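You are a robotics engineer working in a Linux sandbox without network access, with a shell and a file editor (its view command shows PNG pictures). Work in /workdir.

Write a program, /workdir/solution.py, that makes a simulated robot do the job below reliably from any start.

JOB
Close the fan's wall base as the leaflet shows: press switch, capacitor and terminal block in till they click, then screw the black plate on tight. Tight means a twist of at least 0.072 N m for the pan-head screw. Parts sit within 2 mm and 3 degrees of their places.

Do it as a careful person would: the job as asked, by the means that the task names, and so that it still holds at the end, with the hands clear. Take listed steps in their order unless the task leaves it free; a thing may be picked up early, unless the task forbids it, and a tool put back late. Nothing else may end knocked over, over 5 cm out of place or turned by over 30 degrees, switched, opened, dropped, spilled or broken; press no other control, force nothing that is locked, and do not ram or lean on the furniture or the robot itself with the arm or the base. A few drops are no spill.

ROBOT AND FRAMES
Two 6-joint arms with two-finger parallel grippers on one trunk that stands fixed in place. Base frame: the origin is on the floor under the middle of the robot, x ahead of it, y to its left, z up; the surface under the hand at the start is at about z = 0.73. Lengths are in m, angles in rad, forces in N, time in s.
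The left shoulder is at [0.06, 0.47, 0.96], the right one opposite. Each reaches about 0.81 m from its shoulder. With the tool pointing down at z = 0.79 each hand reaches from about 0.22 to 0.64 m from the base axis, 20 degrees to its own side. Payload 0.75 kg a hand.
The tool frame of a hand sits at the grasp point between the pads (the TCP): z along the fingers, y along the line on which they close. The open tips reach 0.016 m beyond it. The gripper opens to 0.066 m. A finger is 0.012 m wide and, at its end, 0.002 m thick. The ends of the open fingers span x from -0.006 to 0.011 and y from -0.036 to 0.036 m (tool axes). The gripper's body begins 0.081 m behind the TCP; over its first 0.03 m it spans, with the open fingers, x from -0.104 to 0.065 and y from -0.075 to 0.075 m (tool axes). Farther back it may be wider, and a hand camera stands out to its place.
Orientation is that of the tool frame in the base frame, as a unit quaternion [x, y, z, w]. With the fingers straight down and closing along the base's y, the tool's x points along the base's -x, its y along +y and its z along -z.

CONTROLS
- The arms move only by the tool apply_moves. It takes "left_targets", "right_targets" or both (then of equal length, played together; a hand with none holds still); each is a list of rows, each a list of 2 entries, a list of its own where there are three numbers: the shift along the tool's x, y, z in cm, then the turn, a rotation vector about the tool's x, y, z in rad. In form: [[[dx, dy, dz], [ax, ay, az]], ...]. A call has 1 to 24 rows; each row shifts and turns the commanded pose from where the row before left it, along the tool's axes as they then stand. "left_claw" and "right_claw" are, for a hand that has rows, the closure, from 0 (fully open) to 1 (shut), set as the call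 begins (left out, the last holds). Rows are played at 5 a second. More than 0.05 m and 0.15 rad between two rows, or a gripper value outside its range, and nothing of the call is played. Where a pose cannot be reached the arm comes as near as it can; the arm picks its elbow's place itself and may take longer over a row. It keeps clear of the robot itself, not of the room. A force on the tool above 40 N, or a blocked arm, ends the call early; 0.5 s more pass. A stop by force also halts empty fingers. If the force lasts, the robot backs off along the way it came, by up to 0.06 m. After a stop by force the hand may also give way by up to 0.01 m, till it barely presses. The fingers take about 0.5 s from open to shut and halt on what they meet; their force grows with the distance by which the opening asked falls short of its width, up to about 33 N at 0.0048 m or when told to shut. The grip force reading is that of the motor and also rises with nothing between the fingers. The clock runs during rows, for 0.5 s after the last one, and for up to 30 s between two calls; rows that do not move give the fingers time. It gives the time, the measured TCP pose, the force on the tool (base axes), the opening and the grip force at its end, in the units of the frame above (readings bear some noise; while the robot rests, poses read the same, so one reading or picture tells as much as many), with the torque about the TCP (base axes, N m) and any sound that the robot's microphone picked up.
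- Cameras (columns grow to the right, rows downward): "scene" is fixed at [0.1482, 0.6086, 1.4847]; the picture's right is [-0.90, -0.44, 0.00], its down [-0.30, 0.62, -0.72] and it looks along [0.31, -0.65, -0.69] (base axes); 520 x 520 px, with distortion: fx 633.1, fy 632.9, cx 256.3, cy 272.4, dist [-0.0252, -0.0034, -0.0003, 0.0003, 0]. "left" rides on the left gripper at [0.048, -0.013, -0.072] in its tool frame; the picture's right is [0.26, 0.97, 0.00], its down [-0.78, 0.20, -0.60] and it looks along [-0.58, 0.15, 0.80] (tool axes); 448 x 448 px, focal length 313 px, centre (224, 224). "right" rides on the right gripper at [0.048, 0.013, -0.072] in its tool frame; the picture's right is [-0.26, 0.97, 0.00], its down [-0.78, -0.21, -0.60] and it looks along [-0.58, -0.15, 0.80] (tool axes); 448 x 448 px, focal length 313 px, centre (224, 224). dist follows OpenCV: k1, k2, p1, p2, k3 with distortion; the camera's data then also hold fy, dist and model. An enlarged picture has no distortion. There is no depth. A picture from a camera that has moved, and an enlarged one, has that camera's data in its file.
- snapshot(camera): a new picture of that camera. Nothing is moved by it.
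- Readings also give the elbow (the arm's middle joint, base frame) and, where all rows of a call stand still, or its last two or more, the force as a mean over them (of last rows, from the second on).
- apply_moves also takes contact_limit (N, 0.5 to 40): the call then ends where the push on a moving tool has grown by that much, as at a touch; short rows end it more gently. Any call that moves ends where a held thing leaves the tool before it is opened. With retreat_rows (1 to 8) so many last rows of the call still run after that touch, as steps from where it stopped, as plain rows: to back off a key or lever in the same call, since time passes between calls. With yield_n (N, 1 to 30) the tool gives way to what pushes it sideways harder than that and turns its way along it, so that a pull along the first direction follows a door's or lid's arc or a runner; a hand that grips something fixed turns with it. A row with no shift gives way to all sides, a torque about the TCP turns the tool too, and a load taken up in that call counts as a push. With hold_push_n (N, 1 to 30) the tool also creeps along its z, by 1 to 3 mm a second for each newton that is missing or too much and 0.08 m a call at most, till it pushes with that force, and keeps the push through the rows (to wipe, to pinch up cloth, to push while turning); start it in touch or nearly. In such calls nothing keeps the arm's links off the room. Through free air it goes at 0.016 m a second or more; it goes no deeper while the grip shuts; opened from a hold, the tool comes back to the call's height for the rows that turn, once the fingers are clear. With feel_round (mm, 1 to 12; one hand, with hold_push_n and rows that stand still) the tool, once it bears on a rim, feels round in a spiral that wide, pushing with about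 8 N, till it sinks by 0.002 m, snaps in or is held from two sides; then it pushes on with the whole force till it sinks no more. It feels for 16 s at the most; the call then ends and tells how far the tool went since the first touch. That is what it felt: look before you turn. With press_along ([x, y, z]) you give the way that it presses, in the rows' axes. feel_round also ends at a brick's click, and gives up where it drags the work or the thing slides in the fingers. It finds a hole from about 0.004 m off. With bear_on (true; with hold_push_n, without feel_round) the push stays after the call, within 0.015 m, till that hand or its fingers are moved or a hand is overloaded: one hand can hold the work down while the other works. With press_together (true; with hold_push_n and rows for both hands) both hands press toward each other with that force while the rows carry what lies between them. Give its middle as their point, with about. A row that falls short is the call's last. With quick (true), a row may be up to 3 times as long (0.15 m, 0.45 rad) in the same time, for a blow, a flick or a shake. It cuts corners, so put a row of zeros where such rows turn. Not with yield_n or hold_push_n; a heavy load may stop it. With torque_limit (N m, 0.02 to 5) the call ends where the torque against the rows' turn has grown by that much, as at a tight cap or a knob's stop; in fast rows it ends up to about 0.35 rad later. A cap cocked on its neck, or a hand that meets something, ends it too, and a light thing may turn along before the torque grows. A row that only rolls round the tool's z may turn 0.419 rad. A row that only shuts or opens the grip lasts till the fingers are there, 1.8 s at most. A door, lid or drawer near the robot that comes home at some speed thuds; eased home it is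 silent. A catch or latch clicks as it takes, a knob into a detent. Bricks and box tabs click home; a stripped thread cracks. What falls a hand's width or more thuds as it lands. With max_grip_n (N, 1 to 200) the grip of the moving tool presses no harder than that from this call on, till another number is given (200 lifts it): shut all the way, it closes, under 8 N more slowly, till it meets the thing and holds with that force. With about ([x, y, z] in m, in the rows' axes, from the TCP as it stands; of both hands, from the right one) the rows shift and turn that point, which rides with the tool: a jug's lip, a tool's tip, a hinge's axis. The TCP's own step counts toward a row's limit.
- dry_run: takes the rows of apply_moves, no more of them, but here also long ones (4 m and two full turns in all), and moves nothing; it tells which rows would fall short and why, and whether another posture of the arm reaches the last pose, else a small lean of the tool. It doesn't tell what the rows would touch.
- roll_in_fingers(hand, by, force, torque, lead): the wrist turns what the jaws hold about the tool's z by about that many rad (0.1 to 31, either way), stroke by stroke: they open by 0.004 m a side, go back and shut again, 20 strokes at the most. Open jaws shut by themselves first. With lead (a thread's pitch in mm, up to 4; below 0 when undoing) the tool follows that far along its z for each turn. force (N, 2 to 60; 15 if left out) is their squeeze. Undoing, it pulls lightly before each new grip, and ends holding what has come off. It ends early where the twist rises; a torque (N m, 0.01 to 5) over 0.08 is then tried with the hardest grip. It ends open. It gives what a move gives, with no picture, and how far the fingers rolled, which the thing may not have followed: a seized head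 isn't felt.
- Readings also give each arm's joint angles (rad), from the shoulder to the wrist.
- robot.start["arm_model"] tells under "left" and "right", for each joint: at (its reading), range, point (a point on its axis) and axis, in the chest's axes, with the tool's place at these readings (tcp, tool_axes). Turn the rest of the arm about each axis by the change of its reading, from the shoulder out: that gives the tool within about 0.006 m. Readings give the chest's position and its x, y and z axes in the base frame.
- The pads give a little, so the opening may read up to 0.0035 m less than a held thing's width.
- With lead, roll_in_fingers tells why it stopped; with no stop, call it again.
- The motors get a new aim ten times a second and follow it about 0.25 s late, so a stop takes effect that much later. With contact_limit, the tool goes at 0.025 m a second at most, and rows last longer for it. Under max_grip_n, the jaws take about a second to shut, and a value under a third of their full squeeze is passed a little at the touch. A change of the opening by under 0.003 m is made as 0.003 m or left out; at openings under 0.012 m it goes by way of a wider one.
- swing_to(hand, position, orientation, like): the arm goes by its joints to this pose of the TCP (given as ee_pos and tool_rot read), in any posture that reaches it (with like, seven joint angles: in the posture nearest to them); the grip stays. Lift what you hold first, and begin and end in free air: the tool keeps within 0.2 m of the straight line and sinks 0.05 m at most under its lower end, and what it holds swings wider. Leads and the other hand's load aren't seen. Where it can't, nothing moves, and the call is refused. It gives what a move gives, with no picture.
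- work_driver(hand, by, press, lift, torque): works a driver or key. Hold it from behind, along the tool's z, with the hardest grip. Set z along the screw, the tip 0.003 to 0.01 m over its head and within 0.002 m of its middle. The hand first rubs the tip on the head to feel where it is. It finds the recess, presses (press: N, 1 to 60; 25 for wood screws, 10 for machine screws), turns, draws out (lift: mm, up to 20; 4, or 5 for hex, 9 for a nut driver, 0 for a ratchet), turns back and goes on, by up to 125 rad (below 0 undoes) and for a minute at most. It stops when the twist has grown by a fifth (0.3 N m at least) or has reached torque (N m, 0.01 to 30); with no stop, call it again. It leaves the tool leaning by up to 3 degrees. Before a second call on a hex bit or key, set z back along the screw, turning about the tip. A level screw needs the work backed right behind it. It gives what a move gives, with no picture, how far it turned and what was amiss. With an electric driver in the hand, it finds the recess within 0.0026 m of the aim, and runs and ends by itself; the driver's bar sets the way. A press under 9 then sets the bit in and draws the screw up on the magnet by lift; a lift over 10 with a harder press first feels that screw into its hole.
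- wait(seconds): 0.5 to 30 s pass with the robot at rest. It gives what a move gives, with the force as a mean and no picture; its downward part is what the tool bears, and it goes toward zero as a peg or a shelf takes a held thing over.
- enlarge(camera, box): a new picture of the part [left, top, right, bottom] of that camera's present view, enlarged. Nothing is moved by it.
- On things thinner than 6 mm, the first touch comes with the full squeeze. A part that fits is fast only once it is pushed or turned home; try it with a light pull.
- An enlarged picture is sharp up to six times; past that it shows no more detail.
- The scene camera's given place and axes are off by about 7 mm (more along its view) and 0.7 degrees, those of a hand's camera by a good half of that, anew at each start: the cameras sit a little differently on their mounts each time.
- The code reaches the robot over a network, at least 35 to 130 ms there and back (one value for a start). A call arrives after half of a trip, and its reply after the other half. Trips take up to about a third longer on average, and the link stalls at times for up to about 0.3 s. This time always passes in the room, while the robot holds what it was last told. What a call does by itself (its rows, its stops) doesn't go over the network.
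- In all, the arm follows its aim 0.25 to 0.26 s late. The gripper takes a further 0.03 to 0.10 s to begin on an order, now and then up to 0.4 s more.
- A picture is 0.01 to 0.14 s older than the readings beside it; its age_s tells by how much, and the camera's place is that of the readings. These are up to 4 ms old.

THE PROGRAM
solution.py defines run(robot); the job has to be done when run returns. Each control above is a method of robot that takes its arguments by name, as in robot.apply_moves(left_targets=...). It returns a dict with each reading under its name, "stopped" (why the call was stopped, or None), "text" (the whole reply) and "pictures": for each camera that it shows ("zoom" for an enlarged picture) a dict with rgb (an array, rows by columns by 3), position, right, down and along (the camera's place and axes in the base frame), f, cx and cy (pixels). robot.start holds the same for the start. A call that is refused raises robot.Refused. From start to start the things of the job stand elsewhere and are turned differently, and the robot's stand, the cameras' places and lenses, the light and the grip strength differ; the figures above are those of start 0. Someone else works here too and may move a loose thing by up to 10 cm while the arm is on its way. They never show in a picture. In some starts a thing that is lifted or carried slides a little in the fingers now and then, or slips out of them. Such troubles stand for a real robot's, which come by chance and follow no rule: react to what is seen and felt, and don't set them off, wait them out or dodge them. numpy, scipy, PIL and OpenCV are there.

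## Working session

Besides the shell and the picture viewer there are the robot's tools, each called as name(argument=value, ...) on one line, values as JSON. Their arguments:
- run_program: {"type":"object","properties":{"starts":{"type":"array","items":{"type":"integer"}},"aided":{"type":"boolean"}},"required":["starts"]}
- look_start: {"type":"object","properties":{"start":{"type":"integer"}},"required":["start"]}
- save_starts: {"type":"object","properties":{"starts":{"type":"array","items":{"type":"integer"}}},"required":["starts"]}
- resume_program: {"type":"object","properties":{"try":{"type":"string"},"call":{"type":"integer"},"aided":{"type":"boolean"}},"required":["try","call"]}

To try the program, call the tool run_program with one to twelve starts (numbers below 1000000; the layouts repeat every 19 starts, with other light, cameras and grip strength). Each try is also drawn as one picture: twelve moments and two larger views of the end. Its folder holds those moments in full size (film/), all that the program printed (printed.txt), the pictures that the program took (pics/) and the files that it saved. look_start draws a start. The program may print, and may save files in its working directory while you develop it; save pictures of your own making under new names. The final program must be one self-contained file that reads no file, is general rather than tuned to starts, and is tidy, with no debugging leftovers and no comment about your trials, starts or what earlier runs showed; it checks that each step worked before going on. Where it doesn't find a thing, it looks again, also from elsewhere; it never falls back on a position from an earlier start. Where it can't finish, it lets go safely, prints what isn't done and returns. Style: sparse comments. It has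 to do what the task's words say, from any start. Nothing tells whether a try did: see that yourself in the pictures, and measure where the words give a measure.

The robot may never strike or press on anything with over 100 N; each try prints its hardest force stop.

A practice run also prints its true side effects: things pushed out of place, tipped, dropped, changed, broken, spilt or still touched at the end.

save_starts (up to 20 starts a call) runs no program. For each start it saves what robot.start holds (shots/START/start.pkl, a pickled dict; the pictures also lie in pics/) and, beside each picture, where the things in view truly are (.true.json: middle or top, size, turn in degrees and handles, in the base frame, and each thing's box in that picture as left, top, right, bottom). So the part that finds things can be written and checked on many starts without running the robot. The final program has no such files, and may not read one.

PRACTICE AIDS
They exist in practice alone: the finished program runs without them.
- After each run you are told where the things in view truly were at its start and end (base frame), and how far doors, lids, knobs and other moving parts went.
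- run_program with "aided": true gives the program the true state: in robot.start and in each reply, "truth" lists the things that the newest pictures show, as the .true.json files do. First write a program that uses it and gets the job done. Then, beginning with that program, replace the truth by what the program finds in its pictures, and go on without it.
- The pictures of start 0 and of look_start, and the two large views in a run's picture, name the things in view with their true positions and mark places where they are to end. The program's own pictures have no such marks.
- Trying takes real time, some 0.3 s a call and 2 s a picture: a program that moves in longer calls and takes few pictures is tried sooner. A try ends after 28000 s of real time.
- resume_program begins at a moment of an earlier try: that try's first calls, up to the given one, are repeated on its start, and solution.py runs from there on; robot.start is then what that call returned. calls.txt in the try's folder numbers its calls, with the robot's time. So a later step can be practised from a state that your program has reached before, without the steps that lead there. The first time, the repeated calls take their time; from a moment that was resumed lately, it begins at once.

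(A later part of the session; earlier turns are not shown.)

```bash
cd /workdir; ls; ls lib; wc -l lib/*; cat lib/i_screws.py
```

```text
build.py
chk.py
ed.py
lib
lib_bak_034
lib_bak_045
lib_bak_053
lib_bak_054
lib_bak_056
lib_bak_057
lib_bak_058
lib_bak_060
mk.py
mont.py
pics
runs
shots
solution.py
src
start0
tmp
a_geom.py
b_arm.py
c_vision.py
d_things.py
d_types.py
e_world.py
f_rig.py
g_bench.py
h_hand.py
i_plate.py
i_screws.py
j_job.py
z_dev.py
   122 lib/a_geom.py
   154 lib/b_arm.py
   303 lib/c_vision.py
    67 lib/d_things.py
   171 lib/d_types.py
    78 lib/e_world.py
   410 lib/f_rig.py
   211 lib/g_bench.py
   241 lib/h_hand.py
   219 lib/i_plate.py
   274 lib/i_screws.py
   251 lib/j_job.py
    79 lib/z_dev.py
  2580 total
# The screws: dropped into their holes by the left hand, then turned between the fingertips

TIGHT = 0.072
LEAD = 0.8 * MM / (2 * np.pi)
HEAD_TOP, HEAD_HEIGHT, SCREW_TIP = 8 * MM, 4.2 * MM, -8.2 * MM
STANDING, ENTERED = 4.8 * MM, 4.7 * MM
HOLE_EDGES = [("any", arc(0 * Z, 3, 24))]
RING_EDGES = [("any", np.vstack([arc(8 * Z, 3.6, 32), arc(8 * Z, 2.85, 28)]))]
ROUND_HEAD = 15 * MM
WRIST = 2.85


def screw_at(boss, height):
    """The pose of an upright screw whose head is some way above the plate."""
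    return frame(np.array([*boss, PLATE_TOP]) * MM + Z * (height + HEAD_HEIGHT - HEAD_TOP))


def recess(view, pose):
    """The look of a head's recess, as a unit vector."""
    patch = sample(np.log(view.rgb.mean(2) + 20), overhead(view, carry(pose, Z * HEAD_TOP), 2.6 * MM, 0.1 * MM)[1])
    patch = (blur(patch, 1) - blur(patch, 5))[np.hypot(*np.mgrid[-26:27, -26:27]) < 24]
    return unit(patch - patch.mean())


def fit_ring(view, poses, window, play):
    """The pose, near one of these, that puts the ring on a screw's head where a view shows it; and how well."""
    def edges(view, T):
        return RING_EDGES + [("any", *silhouette(view, T, SCREW.solids[:1], 8))]

    fits, reaches = [], np.array([0.5, 0.4, 0.3, 0.25, 0.2, 0.15]) * MM
    for _, guess in match([view], edges, poses, 0.012, (window, window, 0), 0.2 * MM)[:3]:
        sight = unit(carry(guess, Z * HEAD_TOP) - view.pose[:3, 3])
        fits += [fit(lambda *_: RING_EDGES, [view], moved(guess, sight * d * MM), spread_of(3 * MM, play), reaches)
                 for d in (0, -4, 4)]
    seen, _, share = max(fits, key=lambda result: result[2])
    return seen, share


class Screws:
    def __init__(self, bench, hand):
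        self.bench, self.rig, self.hand = bench, bench.rig, hand
        self.tried, self.twists = set(), {}

    def side_views(self, hole):
        """Views of the held screw, each placed by the hole that it shows, and the tool's pose in them."""
        rig, tool = self.rig, self.rig.left.pose()
        views, sights, good = [], [], []
        across = tool[:3, 1] * np.sign(tool[:3, 1] @ (rig.right.shoulder - hole))
        ahead = unit(tool[:3, 2] * (1, 1, 0))
        for side in (across + 0.7 * Z, across + 1.2 * ahead + Z, ahead + Z, across - 0.6 * ahead + Z):
            try:
                shot = rig.look(rig.right, hole, 0.17, side=side, avoid=sights)
            except OutOfReach:
                continue
            view, now = shot.zoom(hole + Z * 0.009, 0.022), rig.left.pose()
            sights.append(unit(hole - view.pose[:3, 3]))
            view.hide_fingers(now, rig.left.gap, 0)
            view.hidden |= view.mask([carry(now @ self.hand.hold, solid) for solid in SCREW.solids])
            score, guess = match([view], lambda *_: HOLE_EDGES, [frame(hole)], 5 * MM, (5 * MM, 5 * MM, 0), 0.25 * MM)[0]
            reaches = np.array([0.6, 0.4, 0.3, 0.2]) * MM
            seen, _, share = fit(lambda *_: HOLE_EDGES, [view], guess, spread_of(MM, 0.01), reaches, floor=0.01)
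            share *= view.shows(view.project(carry(seen, HOLE_EDGES[0][1][:, :3]))).mean() ** 0.5
            log("hole", shot.arm.side, (seen[:3, 3] - hole) * 1000, sights[-1], "score %.2f share %.2f" % (score, share))  # dbg
            keep_view(view, "hole", carry(seen, HOLE_EDGES[0][1][:, :3]), pose=seen)  # dbg
            if score + share > 0.88 and share > 0.4:
                view.pose, view.hidden = tool @ inv(now) @ moved(view.pose, hole - seen[:3, 3]), 0 * view.hidden
                views.append(view)
                good.append(sights[-1])
            if any(angle(a, b) > 30 * DEG for a in good for b in good):
                break
        if not views:
            raise Trouble("a hole in the plate cannot be seen")
        return views, tool

    def insert(self, boss):
        rig, hand, arm = self.rig, self.hand, self.rig.left
        goal = hand.fetch(SCREW, lambda: [rig.housing @ screw_at(boss, 6 * MM) @ spin for spin in SCREW.spins])
        hole = carry(rig.housing, np.array([*boss, PLATE_TOP]) * MM)
        hand.bring(goal, 19 * MM)
        self.tried.add(boss)
        offset = np.zeros(3)
        for count in range(5):
            rig.settle(arm, hole + offset + Z * 11 * MM, carry(hand.hold, Z * SCREW_TIP), 1.5 * MM, 4)
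            views, tool = self.side_views(hole)
            seen, share = SCREW.search_in_fingers(views, moved(tool @ hand.hold, -offset), tool, spread_of(2 * MM, 0.12))
            [keep_view(view, "side", carry(seen, SCREW.corners), pose=seen) for view in views]  # dbg
            log("side", (carry(seen, Z * SCREW_TIP) - hole) * 1000, "believed", (carry(tool @ hand.hold, Z * SCREW_TIP) - offset - hole) * 1000, seen[:3, 2], "share %.2f" % share)  # dbg
            if share < 0.4:
                raise Trouble("the screw cannot be seen in the fingers")
            offset = carry(tool @ hand.hold, Z * 5 * MM) - carry(seen, Z * 5 * MM)
            hand.hold = inv(tool) @ moved(seen, offset)
            if angle(seen[:3, 2], Z) > 8 * DEG:
                rig.park(rig.right)
                upright = frame(goal[:3, 3], rot(np.cross(seen[:3, 2], Z)) @ seen[:3, :3])
                hand.check_room(upright)
                rig.glide(arm, moved(upright, offset + Z * 19 * MM) @ inv(hand.hold), pace=5 * MM, rest=1)
            elif self.dip(hole + offset, 0.8 * count):
                rig.park(rig.right)
                hand.let_go()
                return
        raise Trouble("the screw does not go into its hole")

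    def dip(self, hole, first):
        """Feel the held screw into a hole, trying round it from a first heading. Tells if it went in; else lifts it again."""
        rig, arm = self.rig, self.rig.left
        tip = carry(self.hand.hold, Z * SCREW_TIP)
        for aside in [0 * Z] + [1.5 * MM * heading(first + a) for a in np.arange(4) * np.pi / 2]:
            if carry(arm.pose(), tip)[2] < hole[2] + MM:
                rig.settle(arm, np.r_[carry(arm.pose(), tip)[:2], hole[2] + 2 * MM], tip, MM, 2, 1)
            rig.lower(arm, hole + aside + Z * 1.8 * MM, tip, 0.5 * MM)
            log("   dip from", (carry(arm.pose(), tip) - hole) * 1000, "aside", aside * 1000)  # dbg
            entry = rig.descend(arm, hole + aside - Z * 2.7 * MM, tip)
            if entry[2] < hole[2] - 1.5 * MM:
                if rig.descend(arm, np.r_[entry[:2], hole[2] - 7.5 * MM], tip)[2] > hole[2] - ENTERED:
                    rig.feel_round(arm, 5, 2 * MM)
                    log("   felt to", (carry(arm.pose(), tip) - hole) * 1000)  # dbg
                    rig.settle(arm, np.r_[(entry + hole + aside)[:2] / 2, carry(arm.pose(), tip)[2]], tip, MM, 3)
                break
        self.hand.check_hold()
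        depth = (hole - carry(arm.pose(), tip))[2]
        log("   dip", (carry(arm.pose(), tip) - hole) * 1000)  # dbg
        keep_view(Shot(rig, rig.right).zoom(hole + Z * 0.008, 0.022), "in")  # dbg
        if depth < ENTERED:
            rig.glide(arm, moved(arm.pose(), Z * (depth + 0.011)), pace=4 * MM, rest=1, free=False)
        return depth >= ENTERED

    def is_in(self, boss):
        """Look from several sides whether a screw stands in a hole; if none does, one may have toppled there."""
        rig, bench, pose = self.rig, self.bench, self.rig.housing @ screw_at(boss, STANDING / 2)
        for side in (Z, (-0.4, 0.3, 1), (0.2, 0.4, 1)):
            rig.look(rig.left, pose[:3, 3], 0.14, side=side)
            if self.find_head(rig.left, pose, 4 * MM):
                bench.loose = [thing for thing in bench.loose if norm((thing.place - pose[:3, 3])[:2]) > 7 * MM]
                bench.chart()
                return True
        bench.mislay(SCREW, pose[:3, 3] + Z * 5 * MM)
        return False

    def clear_round(self, boss):
        """Take away a screw that lies beside the one in a hole."""
        rig, bench, standing = self.rig, self.bench, Thing(SCREW, screw_at(boss, STANDING))
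        place = carry(rig.housing, standing.place)
        rig.park(rig.right)
        bench.fitted.append(standing)
        try:
            bench.recover(place)
            for thing in list(bench.loose):
                if norm(thing.place - place) < 0.025 and thing in bench.loose and bench.locate(thing):
                    self.hand.move_away(thing)
        finally:
            bench.fitted.remove(standing)

    def find_head(self, arm, pose, window=3 * MM):
        """Where to grip a screw that stands or leans in its hole, and the look of its recess; None if it is not seen."""
        view = Shot(self.rig, arm).zoom(carry(pose, Z * HEAD_TOP), 0.012)
        seen, share = fit_ring(view, [pose], window, 0.02)
        if share < 0.82:
            top = frame(Z * HEAD_TOP)
            poses = [pose @ top @ turn(0.3 * heading(a)) @ inv(top) for a in np.arange(12) * np.pi / 6]
            leant, better = fit_ring(view, poses, window, 0.05)
            if better > max(0.8, share + 0.12) and angle(leant[:3, 2], Z) < 22 * DEG:
                seen, share = leant, better
        keep_view(view, "head", carry(seen, RING_EDGES[0][1][:, :3]), pose=seen)  # dbg
        log("head", (seen - pose)[:3, 3] * 1000, "share %.2f lean %.0f" % (share, angle(seen[:3, 2], Z) / DEG))  # dbg
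        return (frame(carry(seen, Z * 2 * MM) - Z * 2 * MM), recess(view, seen)) if share > 0.62 else None

    def roll(self, arm, to, gap, push=0.0):
        """Set the fingers, then roll the wrist alone to an angle that grows clockwise, bearing down meanwhile."""
        idle = arm.aim(arm.q)
        bearing = arm.bearing(arm.q, -Z * push, Z * TIP[2])
        commands = [idle] * (2 if gap else 3) + [bearing] + [np.r_[command[:5], arm.sign * to] for command in (bearing, idle)]
        reply = self.rig.play({arm: commands}, gap=gap)
        arm.lead = np.zeros(6)
        return reply

    def feel(self, arm, by, steps):
        """Roll the wrist slowly on; gives the mean torque against it."""
        torques = []
        for _ in range(steps):
            commands = [arm.command + np.eye(6)[5] * arm.sign * by / steps * k / 3 for k in (1, 2, 3)]
            torques.append(self.rig.play({arm: commands})[arm.side + "_ft_torque"][2])
        return np.mean(torques[1:])

    def straddle(self, boss):
        """Put the nearer hand round a head.

        Gives the arm, the screw's pose, the plate's level as felt, and the middle and length of the wrist's sweep
        within which lowered fingers keep off the rim.
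        """
        rig = self.rig
        pose, outward = rig.housing @ screw_at(boss, STANDING / 2), np.array(boss) - (0, 60.5 if boss[1] > 0 else -84.5)
        tool = frame(carry(pose, Z * 0.002), leaning(yaw_of(rig.housing) + np.arctan2(outward[1], outward[0]), 0))
        arm = min(rig.arms, key=lambda arm: norm(arm.shoulder - tool[:3, 3]))
        inward = arm.sign * (arm.solve(tool) - arm.errors[:6])[5]
        first, last = max(inward - 1.4, -WRIST), min(inward + 1.4, WRIST)
        tool = tool @ turn(Z * ((first + last) / 2 - inward))
        rig.park(rig.other(arm))
        rig.travel(arm, moved(tool, Z * 0.055), gap=ROUND_HEAD)
        rig.glide(arm, moved(tool, Z * (TIP[2] + 0.013)), pace=8 * MM, rest=1)
        for to in ((first + last) / 2, first, last):
            self.roll(arm, to, ROUND_HEAD)
            found = self.find_head(arm, pose, 6 * MM)
            if found:
                break
        else:
            raise Trouble("a screw's head cannot be seen")
        self.roll(arm, (first + last) / 2, ROUND_HEAD)
        pose, tips = found[0], Z * TIP[2]
        level = np.r_[pose[:2, 3], TABLE + PLATE_TOP * MM]
        rig.lower(arm, level + Z * 4 * MM, tips)
        rig.lean_on(arm, -Z * 5, tips, arm.joints(moved(arm.pose(), level - carry(arm.pose(), tips))))
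        floor = carry(arm.pose(), tips)[2]
        log("floor", arm.side, (floor - level[2]) / MM, "head over it", (pose[2, 3] + HEAD_TOP - HEAD_HEIGHT - floor) / MM, first, last)  # dbg
        rig.lean_on(arm, Z * 0.5, tips)
        if floor > level[2] + 3.8 * MM:
            rig.rise(arm)
            self.clear_round(boss)
            raise Trouble("something kept the fingers off the plate")
        rig.settle(arm, np.r_[pose[:2, 3], floor + 3.5 * MM], tips, height=1)
        return arm, pose, floor, (first + last) / 2, last - first

    def tighten(self, boss):
        """Run a screw down stroke by stroke, then turn on till it has held against the hardest grip several times."""
        rig = self.rig
        arm, pose, floor, middle, sweep = self.straddle(boss)
        idle = self.feel(arm, 0.4, 8)
        origin, before, stalls, unseen, twists = pose, None, 0, 0, []
        height = pose[2, 3] + HEAD_TOP - HEAD_HEIGHT - floor
        for count in range(70):
            strokes = [(0, 2 * WRIST, 1.9), (middle, 0.75 * np.pi, 0.65 if sweep > 2.3 else 9), (middle, 1.14, 0.5)]
            centre, length = next(((c, a) for c, a, least in strokes if height > least * MM and not stalls), (middle, np.pi / 4))
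            last = length == np.pi / 4
            self.roll(arm, centre - length / 2, ROUND_HEAD)
            found = self.find_head(arm, pose)
            unseen = 0 if found else unseen + 1
            if unseen > 3:
                raise Trouble("a screw's head cannot be seen")
            pose, look = found or (pose, None)
            if norm((pose - origin)[:2, 3]) > 8 * MM:
                raise Trouble("the housing is being dragged along")
            height = pose[2, 3] + HEAD_TOP - HEAD_HEIGHT - floor
            likeness = 0 if before is None or look is None else before @ look
            stalls += likeness > 0.35 and (last or height < 1.2 * MM)
            log("stroke %.2f height %.2f like %.2f stalls %d" % (length, height / MM, likeness, stalls), (pose - origin)[:2, 3] * 1000, np.array(twists), screw_truth(pose))  # dbg
            if stalls >= 6 and np.max(twists, initial=0) >= TIGHT or stalls >= 11:
                break
            level = max(height + 0.3 * MM, 2.9 * MM) if length > np.pi else max(height, 0) + 0.7 * MM
            pads = np.array([(2 if last else 0.7) * MM, 0, TIP[2]])
            if rig.settle(arm, np.r_[pose[:2, 3], floor + level], pads, height=1.2) > 2 * MM:
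                log("   not there")  # dbg
                rig.reset(arm)
                before = None
                continue
            log("   at", (carry(arm.pose(), Z * TIP[2]) - np.r_[pose[:2, 3], floor]) * 1000)  # dbg
            try:
                if last and stalls:
                    self.roll(arm, centre - length / 2, 0.0)
                    twists.append(self.feel(arm, length, 5) - idle)
                else:
                    self.roll(arm, centre + length / 2, 0.0, min(2.5 + count / 3, 6) * (length > np.pi and height > 3.5 * MM))
            except Trouble as trouble:
                log("stroke:", trouble)  # dbg
                look = None
            log("   grip %.1f" % (arm.gap / MM), (carry(arm.pose(), Z * TIP[2]) - np.r_[pose[:2, 3], floor]) * 1000)  # dbg
            before = look if 6.8 * MM < arm.gap < 9 * MM else None
            height -= length * LEAD
        rig.rise(arm)
        if stalls < 6 or height > 2 * MM:
            raise Trouble("a screw does not go home")
        self.twists[boss] = max(twists, default=0.0)
        self.bench.fitted.append(Thing(SCREW, screw_at(boss, 0)))
        self.bench.chart()
        if arm is rig.right:
            rig.park(arm)
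```

```bash
cd /workdir; cat lib/b_arm.py lib/j_job.py
```

```text
# The arms

LOW = np.array([-3.054, -1.815, 0.42, -3.054, 0.25, -3.054])
HIGH = np.array([3.054, 1.2217, 3.1067, 3.054, 2.199, 3.054])
STIFFNESS = np.array([200, 360, 330, 105, 100, 25.0])
SAG = np.array([0, 2.8, 3.0, 9.5, 9.8, 18]) * 1e-3
STICTION = np.array([5.3, 7, 9, 2.5, 2.2, 4.5]) * 1e-3
CREEP = np.array([0.04, 0.025, 0.06, 0.1, 0.06, 0.025])
UPPER_ARM, FOREARM, HAND = np.array([0.05955, 0, 0.3]), 0.3, 0.1997
MOUNTS = {"left": (0.0483, -0.0128, -0.0729, -0.5440, -0.4187, 1.2639),
          "right": (0.0483, 0.0128, -0.0726, -0.4487, -0.5825, 1.7595)}
WIDEST = 0.066
LIMB_POINTS = 9
TIP = np.array([3.7, 0, 15.4]) * MM
DOWN = np.diag([-1.0, 1, -1])


def leaning(toward, lean, roll=0.0):
    """Tool axes: pointing down, leaning toward a heading, rolled about the fingers."""
    return rot(Z * toward) @ rot(-Y * lean) @ DOWN @ rot(Z * roll)


class Arm:
    """Kinematics and servo model of one arm. Its joint vectors are the motors' readings."""

    def __init__(self, side, start):
        self.side = side
        self.sign = -1.0 if side == "left" else 1.0
        self.shoulder = np.array(start["chest position"]) + (0.06, -0.47 * self.sign, 0)
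        self.mount = from_twist(np.array(MOUNTS[side]))
        self.errors = np.r_[np.zeros(13), 0.2 * self.sign, 0, -3.3 * self.sign, -0.8, 0, 0] * 1e-3
        self.white, self.f = np.ones(3, np.float32), start["pictures"][side]["f"]
        self.drift, self.lead = np.zeros(6), np.zeros(6)
        self.held, self.squeezing, self.lens_match = None, False, 0.0
        self.q = self.reading(start)
        self.command = self.q.copy()
        self.read(start)

    def chain(self, q):
        """Joint axes, points on them and the tool's pose."""
        R, p = np.eye(3), self.shoulder
        axes, points = [], []
        links = (0 * Z, UPPER_ARM, FOREARM * Z, 0 * Z, 0 * Z, HAND * Z)
        for a, axis, link in zip(q, (self.sign * Z, Y, Y, self.sign * Z, Y, self.sign * Z), links):
            axes.append(R @ axis)
            points.append(p)
            R = R @ rot(axis * a)
            p = p + R @ link
        return np.array(axes), np.array(points), frame(p, R)

    def jacobian(self, q, point=(0, 0, 0)):
        axes, points, T = self.chain(q)
        return np.c_[np.cross(axes, carry(T, point) - points), axes].T

    def weight(self, q):
        """Gravity's torque on each joint."""
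        axes, p, T = self.chain(q)
        mass = np.array([0, 0.79, 0.32, 0.41, 0.115, 0.6])
        centres = np.array([p[0], p[1] + 0.68 * (p[2] - p[1]), p[2] + 0.35 * (p[3] - p[2]), p[2] + 0.84 * (p[3] - p[2]),
                            p[3] + 0.047 * T[:3, 2], carry(T, (-0.022, 0, -0.09))])
        moment = np.cumsum((mass[:, None] * centres)[::-1], 0)[::-1] - np.cumsum(mass[::-1])[::-1, None] * p
        return -9.81 * (moment[:, 1] * axes[:, 0] - moment[:, 0] * axes[:, 1])

    def solve(self, T):
        """True joint angles for one or many poses, NaN beyond reach."""
        R = T[..., :3, :3]
        w = T[..., :3, 3] - HAND * R[..., 2] - self.shoulder - self.errors[18] * Z
        a, b, crank = norm(UPPER_ARM), FOREARM, np.arctan2(UPPER_ARM[0], UPPER_ARM[2])
        cosine = ((w ** 2).sum(-1) - a * a - b * b) / (2 * a * b)
        bend = np.arccos(np.where(abs(cosine) <= 1, cosine, np.nan))
        pan = np.arctan2(w[..., 1], w[..., 0])
        rise = np.arctan2(norm(w[..., :2]), w[..., 2]) - np.arctan2(b * np.sin(bend), a + b * np.cos(bend))
        pitch = rise + bend
        along = np.stack([np.cos(pan) * np.sin(pitch), np.sin(pan) * np.sin(pitch), np.cos(pitch)], -1)
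        across = np.stack([-np.sin(pan), np.cos(pan), 0 * pan], -1)
        M = np.stack([np.cross(across, along), across, along], -2) @ R
        return np.stack([self.sign * pan, rise - crank, bend + crank, self.sign * np.arctan2(M[..., 1, 2], M[..., 0, 2]),
                         np.arccos(np.clip(M[..., 2, 2], -1, 1)), self.sign * np.arctan2(M[..., 2, 1], -M[..., 2, 0])], -1)

    def slack(self, T):
        """How far the poses lie from the nearest joint limit; negative beyond reach."""
        q = self.solve(T) - self.errors[:6]
        return np.nan_to_num(np.minimum(q - LOW, HIGH - q).min(-1), nan=-1.0)

    def joints(self, T):
        if self.slack(T) < 0:
            raise Trouble(f"a place is beyond the {self.side} arm's reach")
        q = self.solve(T)
        return q - self.errors[:6] - self.errors[6:12] * self.weight(q - self.errors[:6])

    def pose(self, q=None, errors=None):
        """Where the tool truly is at these readings."""
        q = self.q if q is None else q
        e = self.errors if errors is None else errors
        return moved(self.chain(q + e[:6] + e[6:12] * self.weight(q))[2], e[18] * Z)

    def limbs(self, q):
        """Points along the middle of the forearm and the wrist."""
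        _, p, T = self.chain(q + self.errors[:6])
        return np.vstack([np.linspace(p[2], p[3], LIMB_POINTS - 2), p[3] + np.outer([0.04, 0.08], T[:3, 2])])

    def lens(self, errors=None):
        return moved(from_twist((self.errors if errors is None else errors)[12:18]) @ moved(self.mount, -TIP), TIP)

    def reading(self, reply):
        """The coarse joint readings, sharpened with the tool's reading."""
        q = np.delete(reply[self.side + "_joint angles"], 2)
        T = self.chain(q)[2]
        turn = (Rotation.from_quat(reply[self.side + "_tool_rot"]) * Rotation.from_matrix(T[:3, :3].T)).as_rotvec()
        weights = np.repeat([8, 0.5], 3)
        miss = np.r_[reply[self.side + "_ee_pos"] - T[:3, 3], turn] * weights
        J = self.jacobian(q) * weights[:, None]
        return q + np.linalg.solve(J.T @ J + np.eye(6), J.T @ miss)

    def read(self, reply):
        q = self.reading(reply)
        self.q, self.lead = q, np.clip(self.lead + self.q - q, -self.band(q), self.band(q))
        self.gap, self.force = reply[self.side + "_finger_gap"], np.array(reply[self.side + "_contact_force"])

    def band(self, q):
        """How far a command leads each joint before friction lets it move."""
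        return STICTION + np.array([0, 0.9e-3, 0, 0, 0, 0]) * abs(self.weight(q))

    def aim(self, q, way=0):
        """The command under which the joints come to rest at q, each arriving the given way."""
        return q - SAG * self.weight(q) + way * self.band(q) + self.drift

    def bearing(self, q, force, point):
        """The command under which a point of the tool, held up at q, bears on with about a force."""
        give = self.jacobian(q, point)[:3].T @ force / STIFFNESS
        return self.aim(q, np.sign(give) * np.minimum(abs(give) / 0.002, 1)) + give

    def rows_to(self, command):
        """How many rows it takes to get to a command."""
        if np.array_equal(command[:5], self.command[:5]):
            return 1 + int(abs(command[5] - self.command[5]) / 0.4)
        step = twist(inv(self.chain(self.command)[2]) @ self.chain(command)[2])
        return 1 + int(max(norm(step[:3]) / 0.04, norm(step[3:]) / 0.12))

    def shift_for(self, step, point):
        """The plain shift of the command that carries a point of the tool by a small step."""
        slope, J, band = np.linalg.inv(self.jacobian(self.command))[:, :3], self.jacobian(self.q, point), self.band(self.q)
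        best = step
        for pitch in (1.2, 0.4, 0.12):
            shifts = best + pitch * MM * np.array(list(itertools.product(range(-7, 8), repeat=3)))
            lead = self.lead + shifts @ slope.T
            going = (lead - (1 - CREEP) * np.clip(lead, -band, band)) @ J.T
            cost = norm(going[:, :3] - step) + 0.012 * norm(going[:, 3:]) + 0.03 * norm(shifts - step)
            best = shifts[cost.argmin()]
        return best

    def learn(self, share):
        """After a free move: note how far the command has drifted from the servo model."""
        self.drift = np.clip(self.drift + share * (self.command - self.lead - self.aim(self.q)), -0.04, 0.04)
# The job

WORKPLACE = np.array([0.40, 0.04])
NEAREST = 0.205


class Job:
    def __init__(self, robot):
        self.robot, self.bench = robot, Bench(robot)
        self.rig, self.hand, self.plate = self.bench.rig, Hand(self.bench), Plate(self.bench)
        self.screws = Screws(self.bench, self.hand)

    def get_ready(self):
        """Calibrate both hands' cameras and both arms on the housing."""
        rig, bench = self.rig, self.bench
        for arm in rig.arms:
            rig.swing(arm, arm.joints(parking(arm)))
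        bench.chart()
        for arm in (rig.right, rig.left):
            picture, s = self.robot.start["pictures"][arm.side], arm.sign
            for side in (Z, (-0.5, 0, 1), (0, -0.5 * s, 1), (-0.5, -0.5 * s, 1), Z):
                if rig.find_lens(arm, picture):
                    break
                rig.look(arm, carry(rig.housing, Z * 0.05), 0.25, side=side)
                picture = self.robot.snapshot(camera=arm.side)["pictures"][arm.side]
            looks = ((0.36, Z, None), (0.27, Z, s * 1.57), (0.24, (-0.5, 0, 1), 0), (0.24, (0, -0.5 * s, 1), -s * 1.57),
                     (0.22, (-0.5, -0.5 * s, 1), 3.14), (0.2, Z, None))
            if sum(bench.view_housing(arm, distance, side=side, roll=roll) for distance, side, roll in looks) < 4:
                raise Trouble(f"the {arm.side} camera does not find the housing")
            rig.park(arm)
        bench.home = rig.board

    def drag(self, grips, gap, stops):
        """Slide the board by one of these grips on the housing, so that the housing passes through the stops."""
        rig, arm = self.rig, self.rig.right
        places = [rig.housing] + stops
        joints = np.array([arm.solve(place @ grips) for place in places])
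        slack = np.min([arm.slack(moved(place @ grips, Z * rise)) for place in places for rise in (0, 0.05)], 0)
        ease = np.minimum(slack, 0.2) + 0.2 * grips[:, 2, 2] ** 2
        room = np.minimum(rig.world.room(places[0] @ grips, gap), rig.world.rooms(places[-1] @ grips, gap)[1])
        ease[(slack < 0.02) | (room < MM) | ~(abs(np.diff(joints, axis=0)).max((0, 2)) < 1.5)] = -1
        if ease.max() < 0:
            raise Trouble("the housing cannot be gripped")
        grip = grips[ease.argmax()]
        log("drag", ease.max(), np.arccos(np.clip(-grip[2, 2], -1, 1)) / DEG)  # dbg
        rig.travel(arm, moved(rig.housing @ grip, Z * 0.05), gap=gap, rest=1)
        if not self.bench.glance(arm):
            raise Trouble("the housing is not where it was")
        before = rig.housing
        rig.glide(arm, moved(before @ grip, Z * 0.035))
        rig.glide(arm, before @ grip, pace=8 * MM)
        rig.jaws(arm, 0.0)
        hold = inv(before) @ arm.pose()
        log("gap", arm.gap)  # dbg
        try:
            for place in stops:
                goal = moved(place @ hold, -Z * MM)
                rig.glide(arm, goal, pace=7 * MM, free=False)
                log("  short", twist(inv(place) @ arm.pose() @ inv(hold)) * 1000)  # dbg
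                for _ in range(4):
                    miss = (goal - arm.pose())[:3, 3] * (1, 1, 0)
                    step = unit(miss) * min(norm(miss), 0.009)
                    if norm(miss) < 6 * MM or arm.slack(moved(arm.chain(arm.command)[2], step)) < 0.02:
                        break
                    rig.shift(arm, step, 3, free=False)
                    log("  then", twist(inv(place) @ arm.pose() @ inv(hold)) * 1000, arm.force)  # dbg
            rig.lean_on(arm, 0 * Z)
        finally:
            place = arm.pose() @ inv(hold)
            rig.places += np.r_[place[:2, 3], yaw_of(place)] - rig.places[HOUSING]
            rig.unsettle(5 * MM, 0.08, MM)
            if self.bench.plate is not None:
                self.bench.plate = rig.housing @ inv(before) @ self.bench.plate
            self.bench.chart()
        rig.jaws(arm, gap)
        rig.rise(arm)
        self.bench.find_housing(arm, 2)

    def bring_near(self):
        """Slide the board to where both arms reach the housing from above."""
        rig = self.rig
        self.plate.locate()
        for _ in range(3):
            x, y = rig.housing[:2, 3]
            least = NEAREST + x - carry(self.bench.plate, LID[0])[:, 0].min()
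            goal = flat_frame(max(WORKPLACE[0], least), WORKPLACE[1])
            off = twist(inv(goal) @ rig.housing)
            log("off workplace", off * 1000)  # dbg
            if norm(off[:2]) < 0.022 and abs(off[5]) < 8 * DEG:
                rig.park(rig.right)
                return self.bench.find_housing(rig.left, 2)
            stops = [flat_frame(max(WORKPLACE[0] - 0.025, least), y), flat_frame(goal[0, 3], y)] * int(abs(off[1]) > 0.04)
            self.drag(grips_across((-54.8, -15, 34), 9.5 * DEG), 0.022, stops + [goal])
        raise Trouble("the board does not slide to its place")

    def put_back(self):
        """Slide the board back to where it was, a little short so as not to touch what stands behind it."""
        rig, home = self.rig, moved(self.bench.home, -X * 0.012)
        rig.park(rig.left)
        self.bench.find_housing(rig.right)
        for _ in range(4):
            ends = np.outer((-0.3, 0.3), Y)
            log("off home", (carry(rig.housing, ends) - carry(home, ends)) * 1000)  # dbg
            if norm(carry(rig.housing, ends) - carry(home, ends)).max() < 0.022:
                return
            stops = [flat_frame(min(rig.housing[0, 3], home[0, 3]), home[1, 3], yaw_of(home)), home]
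            self.drag(np.vstack([grips_across((0, 10, 65), across) for across in (0, np.pi / 2)]), WIDEST, stops)
        raise Trouble("the board does not slide back")

    def set_in(self, kind):
        """Put a part into its seat."""
        rig, hand, arm = self.rig, self.hand, self.rig.left
        goal = hand.fetch(kind, lambda: [moved(rig.housing @ kind.seat @ spin, Z * 3 * MM) for spin in kind.spins])
        seat, rise = inv(rig.housing) @ goal, 13 * MM - kind.corners[:, 2].min() - kind.half[2]
        for _ in range(3):
            rig.travel(arm, moved(rig.housing @ seat, Z * 0.05) @ inv(hand.hold), rest=2)
            self.bench.glance(arm)
            goal = rig.housing @ seat
            hand.bring(goal, rise)
            rig.glide(arm, moved(goal, Z * (rise - 3 * MM)) @ inv(hand.hold))
            foot = carry(hand.hold, -Z * kind.half[2])
            for height in np.arange(rise - 4 * MM, 3 * MM, -5 * MM):
                rig.settle(arm, carry(goal, Z * (height - kind.half[2])), foot, 0.8 * MM, 3)
                log("down", carry(inv(rig.housing), carry(arm.pose(), foot)) * 1000)  # dbg
            start = arm.q
            rig.lean_on(arm, np.outer((4, 8, 12), -Z), foot, start)
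            log("lean", carry(inv(rig.housing), carry(arm.pose(), foot)) * 1000)  # dbg
            if not rig.clicked and carry(arm.pose(), foot)[2] > TABLE + (SEAT_FLOOR + 1) * MM:
                rig.lean_on(arm, -Z * 2, foot)
                rig.feel_round(arm, 12, 3 * MM)
                log("lean", carry(inv(rig.housing), carry(arm.pose(), foot)) * 1000)  # dbg
            if rig.clicked or carry(arm.pose(), foot)[2] < TABLE + (SEAT_FLOOR + 5.5) * MM:
                rig.lean_on(arm, -Z * 0.5, foot)
                return hand.let_go()
            rig.rise(arm, 0.03, 5 * MM)
        raise Trouble(f"the {kind.name} does not go into its seat")

    def press_home(self, kind):
        """Press on a part with the shut fingers, harder and harder, till it clicks."""
        rig, arm = self.rig, self.rig.left
        top = carry(rig.housing @ kind.seat, Z * kind.corners[:, 2].max())
        tools = np.array([frame(top, leaning(toward, lean, roll)) @ frame(-TIP) for toward in np.arange(0, 360, 15) * DEG
                          for lean in np.arange(0, 36, 5) * DEG for roll in (0, np.pi)])
        slack = np.minimum(arm.slack(tools), arm.slack(moved(tools, Z * 0.03)))
        tool = tools[np.argmax(np.minimum(slack, 0.3) - 0.5 * np.arccos(-tools[:, 2, 2]))]
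        rig.travel(arm, moved(tool, Z * 0.03), gap=0.0)
        rig.glide(arm, moved(tool, Z * 0.012), pace=8 * MM)
        rig.lower(arm, top + Z * 6 * MM)
        start = arm.joints(moved(arm.pose(), -Z * 5 * MM))
        for force in range(4, 52, 4):
            rig.lean_on(arm, -Z * force, start=start, rows=2)
            height = (carry(arm.pose(), TIP) - top)[2]
            log("press", force, (carry(arm.pose(), TIP) - top) * 1000, arm.force)  # dbg
            if rig.clicked or force > 12 and abs(height) > 6 * MM or force > 26 and height > 3.5 * MM:
                break
        if rig.clicked:
            probe(rig, kind, "clicked")  # dbg
            rig.lean_on(arm, -Z * np.clip(force + 8, 24, 36), start=start)
            probe(rig, kind, "harder")  # dbg
            for end in (-kind.ends, kind.ends):
                rig.lean_on(arm, Z * 0.5)
                rig.settle(arm, carry(arm.pose(), TIP) + Z * 5 * MM, within=MM, tries=2)
                rig.settle(arm, top + rig.housing[:3, 1] * end + Z * 6 * MM, within=MM, tries=3)
                start = arm.joints(moved(arm.pose(), -Z * 5 * MM))
                rig.lean_on(arm, np.outer((5, 15, np.clip(force, 20, 30)), -Z), start=start, rows=2)
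                log("end", (carry(arm.pose(), TIP) - top) * 1000)  # dbg
                probe(rig, kind, "end")  # dbg
        rig.lean_on(arm, -Z * 0.5)
        rig.rise(arm)

    def fit_part(self, kind):
        self.rig.clicked = False
        thing = self.set_in(kind)
        try:
            self.press_home(kind)
        finally:
            if self.rig.clicked:
                self.bench.fitted.append(Thing(kind, kind.seat))
            else:
                self.bench.loose.insert(0, thing)
            self.bench.chart()
        if not self.rig.clicked:
            raise Trouble(f"the {kind.name} does not click home")

    def fasten(self, boss):
        """Put a screw in and tighten it, going on from where an earlier attempt got to."""
        screws = self.screws
        if not (boss in screws.tried and screws.is_in(boss)):
            if screws.tried and not screws.twists and not self.plate.lies_in():
                self.plate.lay_on()
            screws.insert(boss)
        screws.tighten(boss)

    def regroup(self):
        """After a mishap: free both hands and bring them clear."""
        rig = self.rig
        rig.draw_apart()
        for handler in (self.plate, self.hand):
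            arm = handler.arm
            try:
                handler.get_free()
            except Trouble:
                handler.forget()
            if arm.squeezing:
                rig.jaws(arm, arm.gap + OPENING)
            if arm.pose()[2, 3] < TABLE + 0.12:
                rig.rise(arm)
            rig.reset(arm)
            self.bench.chart()
            rig.park(arm)

    def steps(self):
        """The steps of the job: a name, what to do, and the hand that looks at the housing before another attempt."""
        rig, bench = self.rig, self.bench
        yield "calibrating", self.get_ready, None
        yield "bringing the board near", self.bring_near, rig.right
        yield "finding the parts", lambda: bench.survey(lambda looks: looks >= 6 and all(map(bench.first, PARTS))), rig.left
        for kind in PARTS:
            yield f"pressing in the {kind.name}", lambda: bench.has_fitted(kind) or self.fit_part(kind), rig.left
        yield "laying the plate on", self.plate.lay_on, None
        for i, boss in enumerate(BOSSES):
            yield f"fastening screw {i + 1}", lambda: self.fasten(boss), rig.left
        yield "putting the board back", self.put_back, None

    def attempt(self, name, step, looker):
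        """Do a step, starting it anew after a mishap. Tells whether it worked."""
        for again in range(10):
            try:
                if again:
                    self.regroup()
                    if looker:
                        self.bench.find_housing(looker)
                step()
                return True
            except (Trouble, self.robot.Refused, ArithmeticError, LookupError, ValueError, cv2.error) as trouble:
                print(f"{name}: {trouble}")
                log("TROUBLE", name, ":", trouble, "call", SPY[0].n, "" if isinstance(trouble, Trouble) else __import__("traceback").format_exc())  # dbg
        return False


def run(robot):
    job = Job(robot)
    steps = job.steps()
    for name, step, looker in steps:
        if not job.attempt(name, step, looker):
            print("Not done:", ", ".join([name] + [later for later, _, _ in steps]))
            break
    job.attempt("clearing the hands", job.regroup, None)
    for boss, held in job.screws.twists.items():
        verdict = "tight" if held >= TIGHT else "not shown to be tight"
        print(f"Screw {BOSSES.index(boss) + 1} held a twist of {held:.3f} N m: {verdict}")
```

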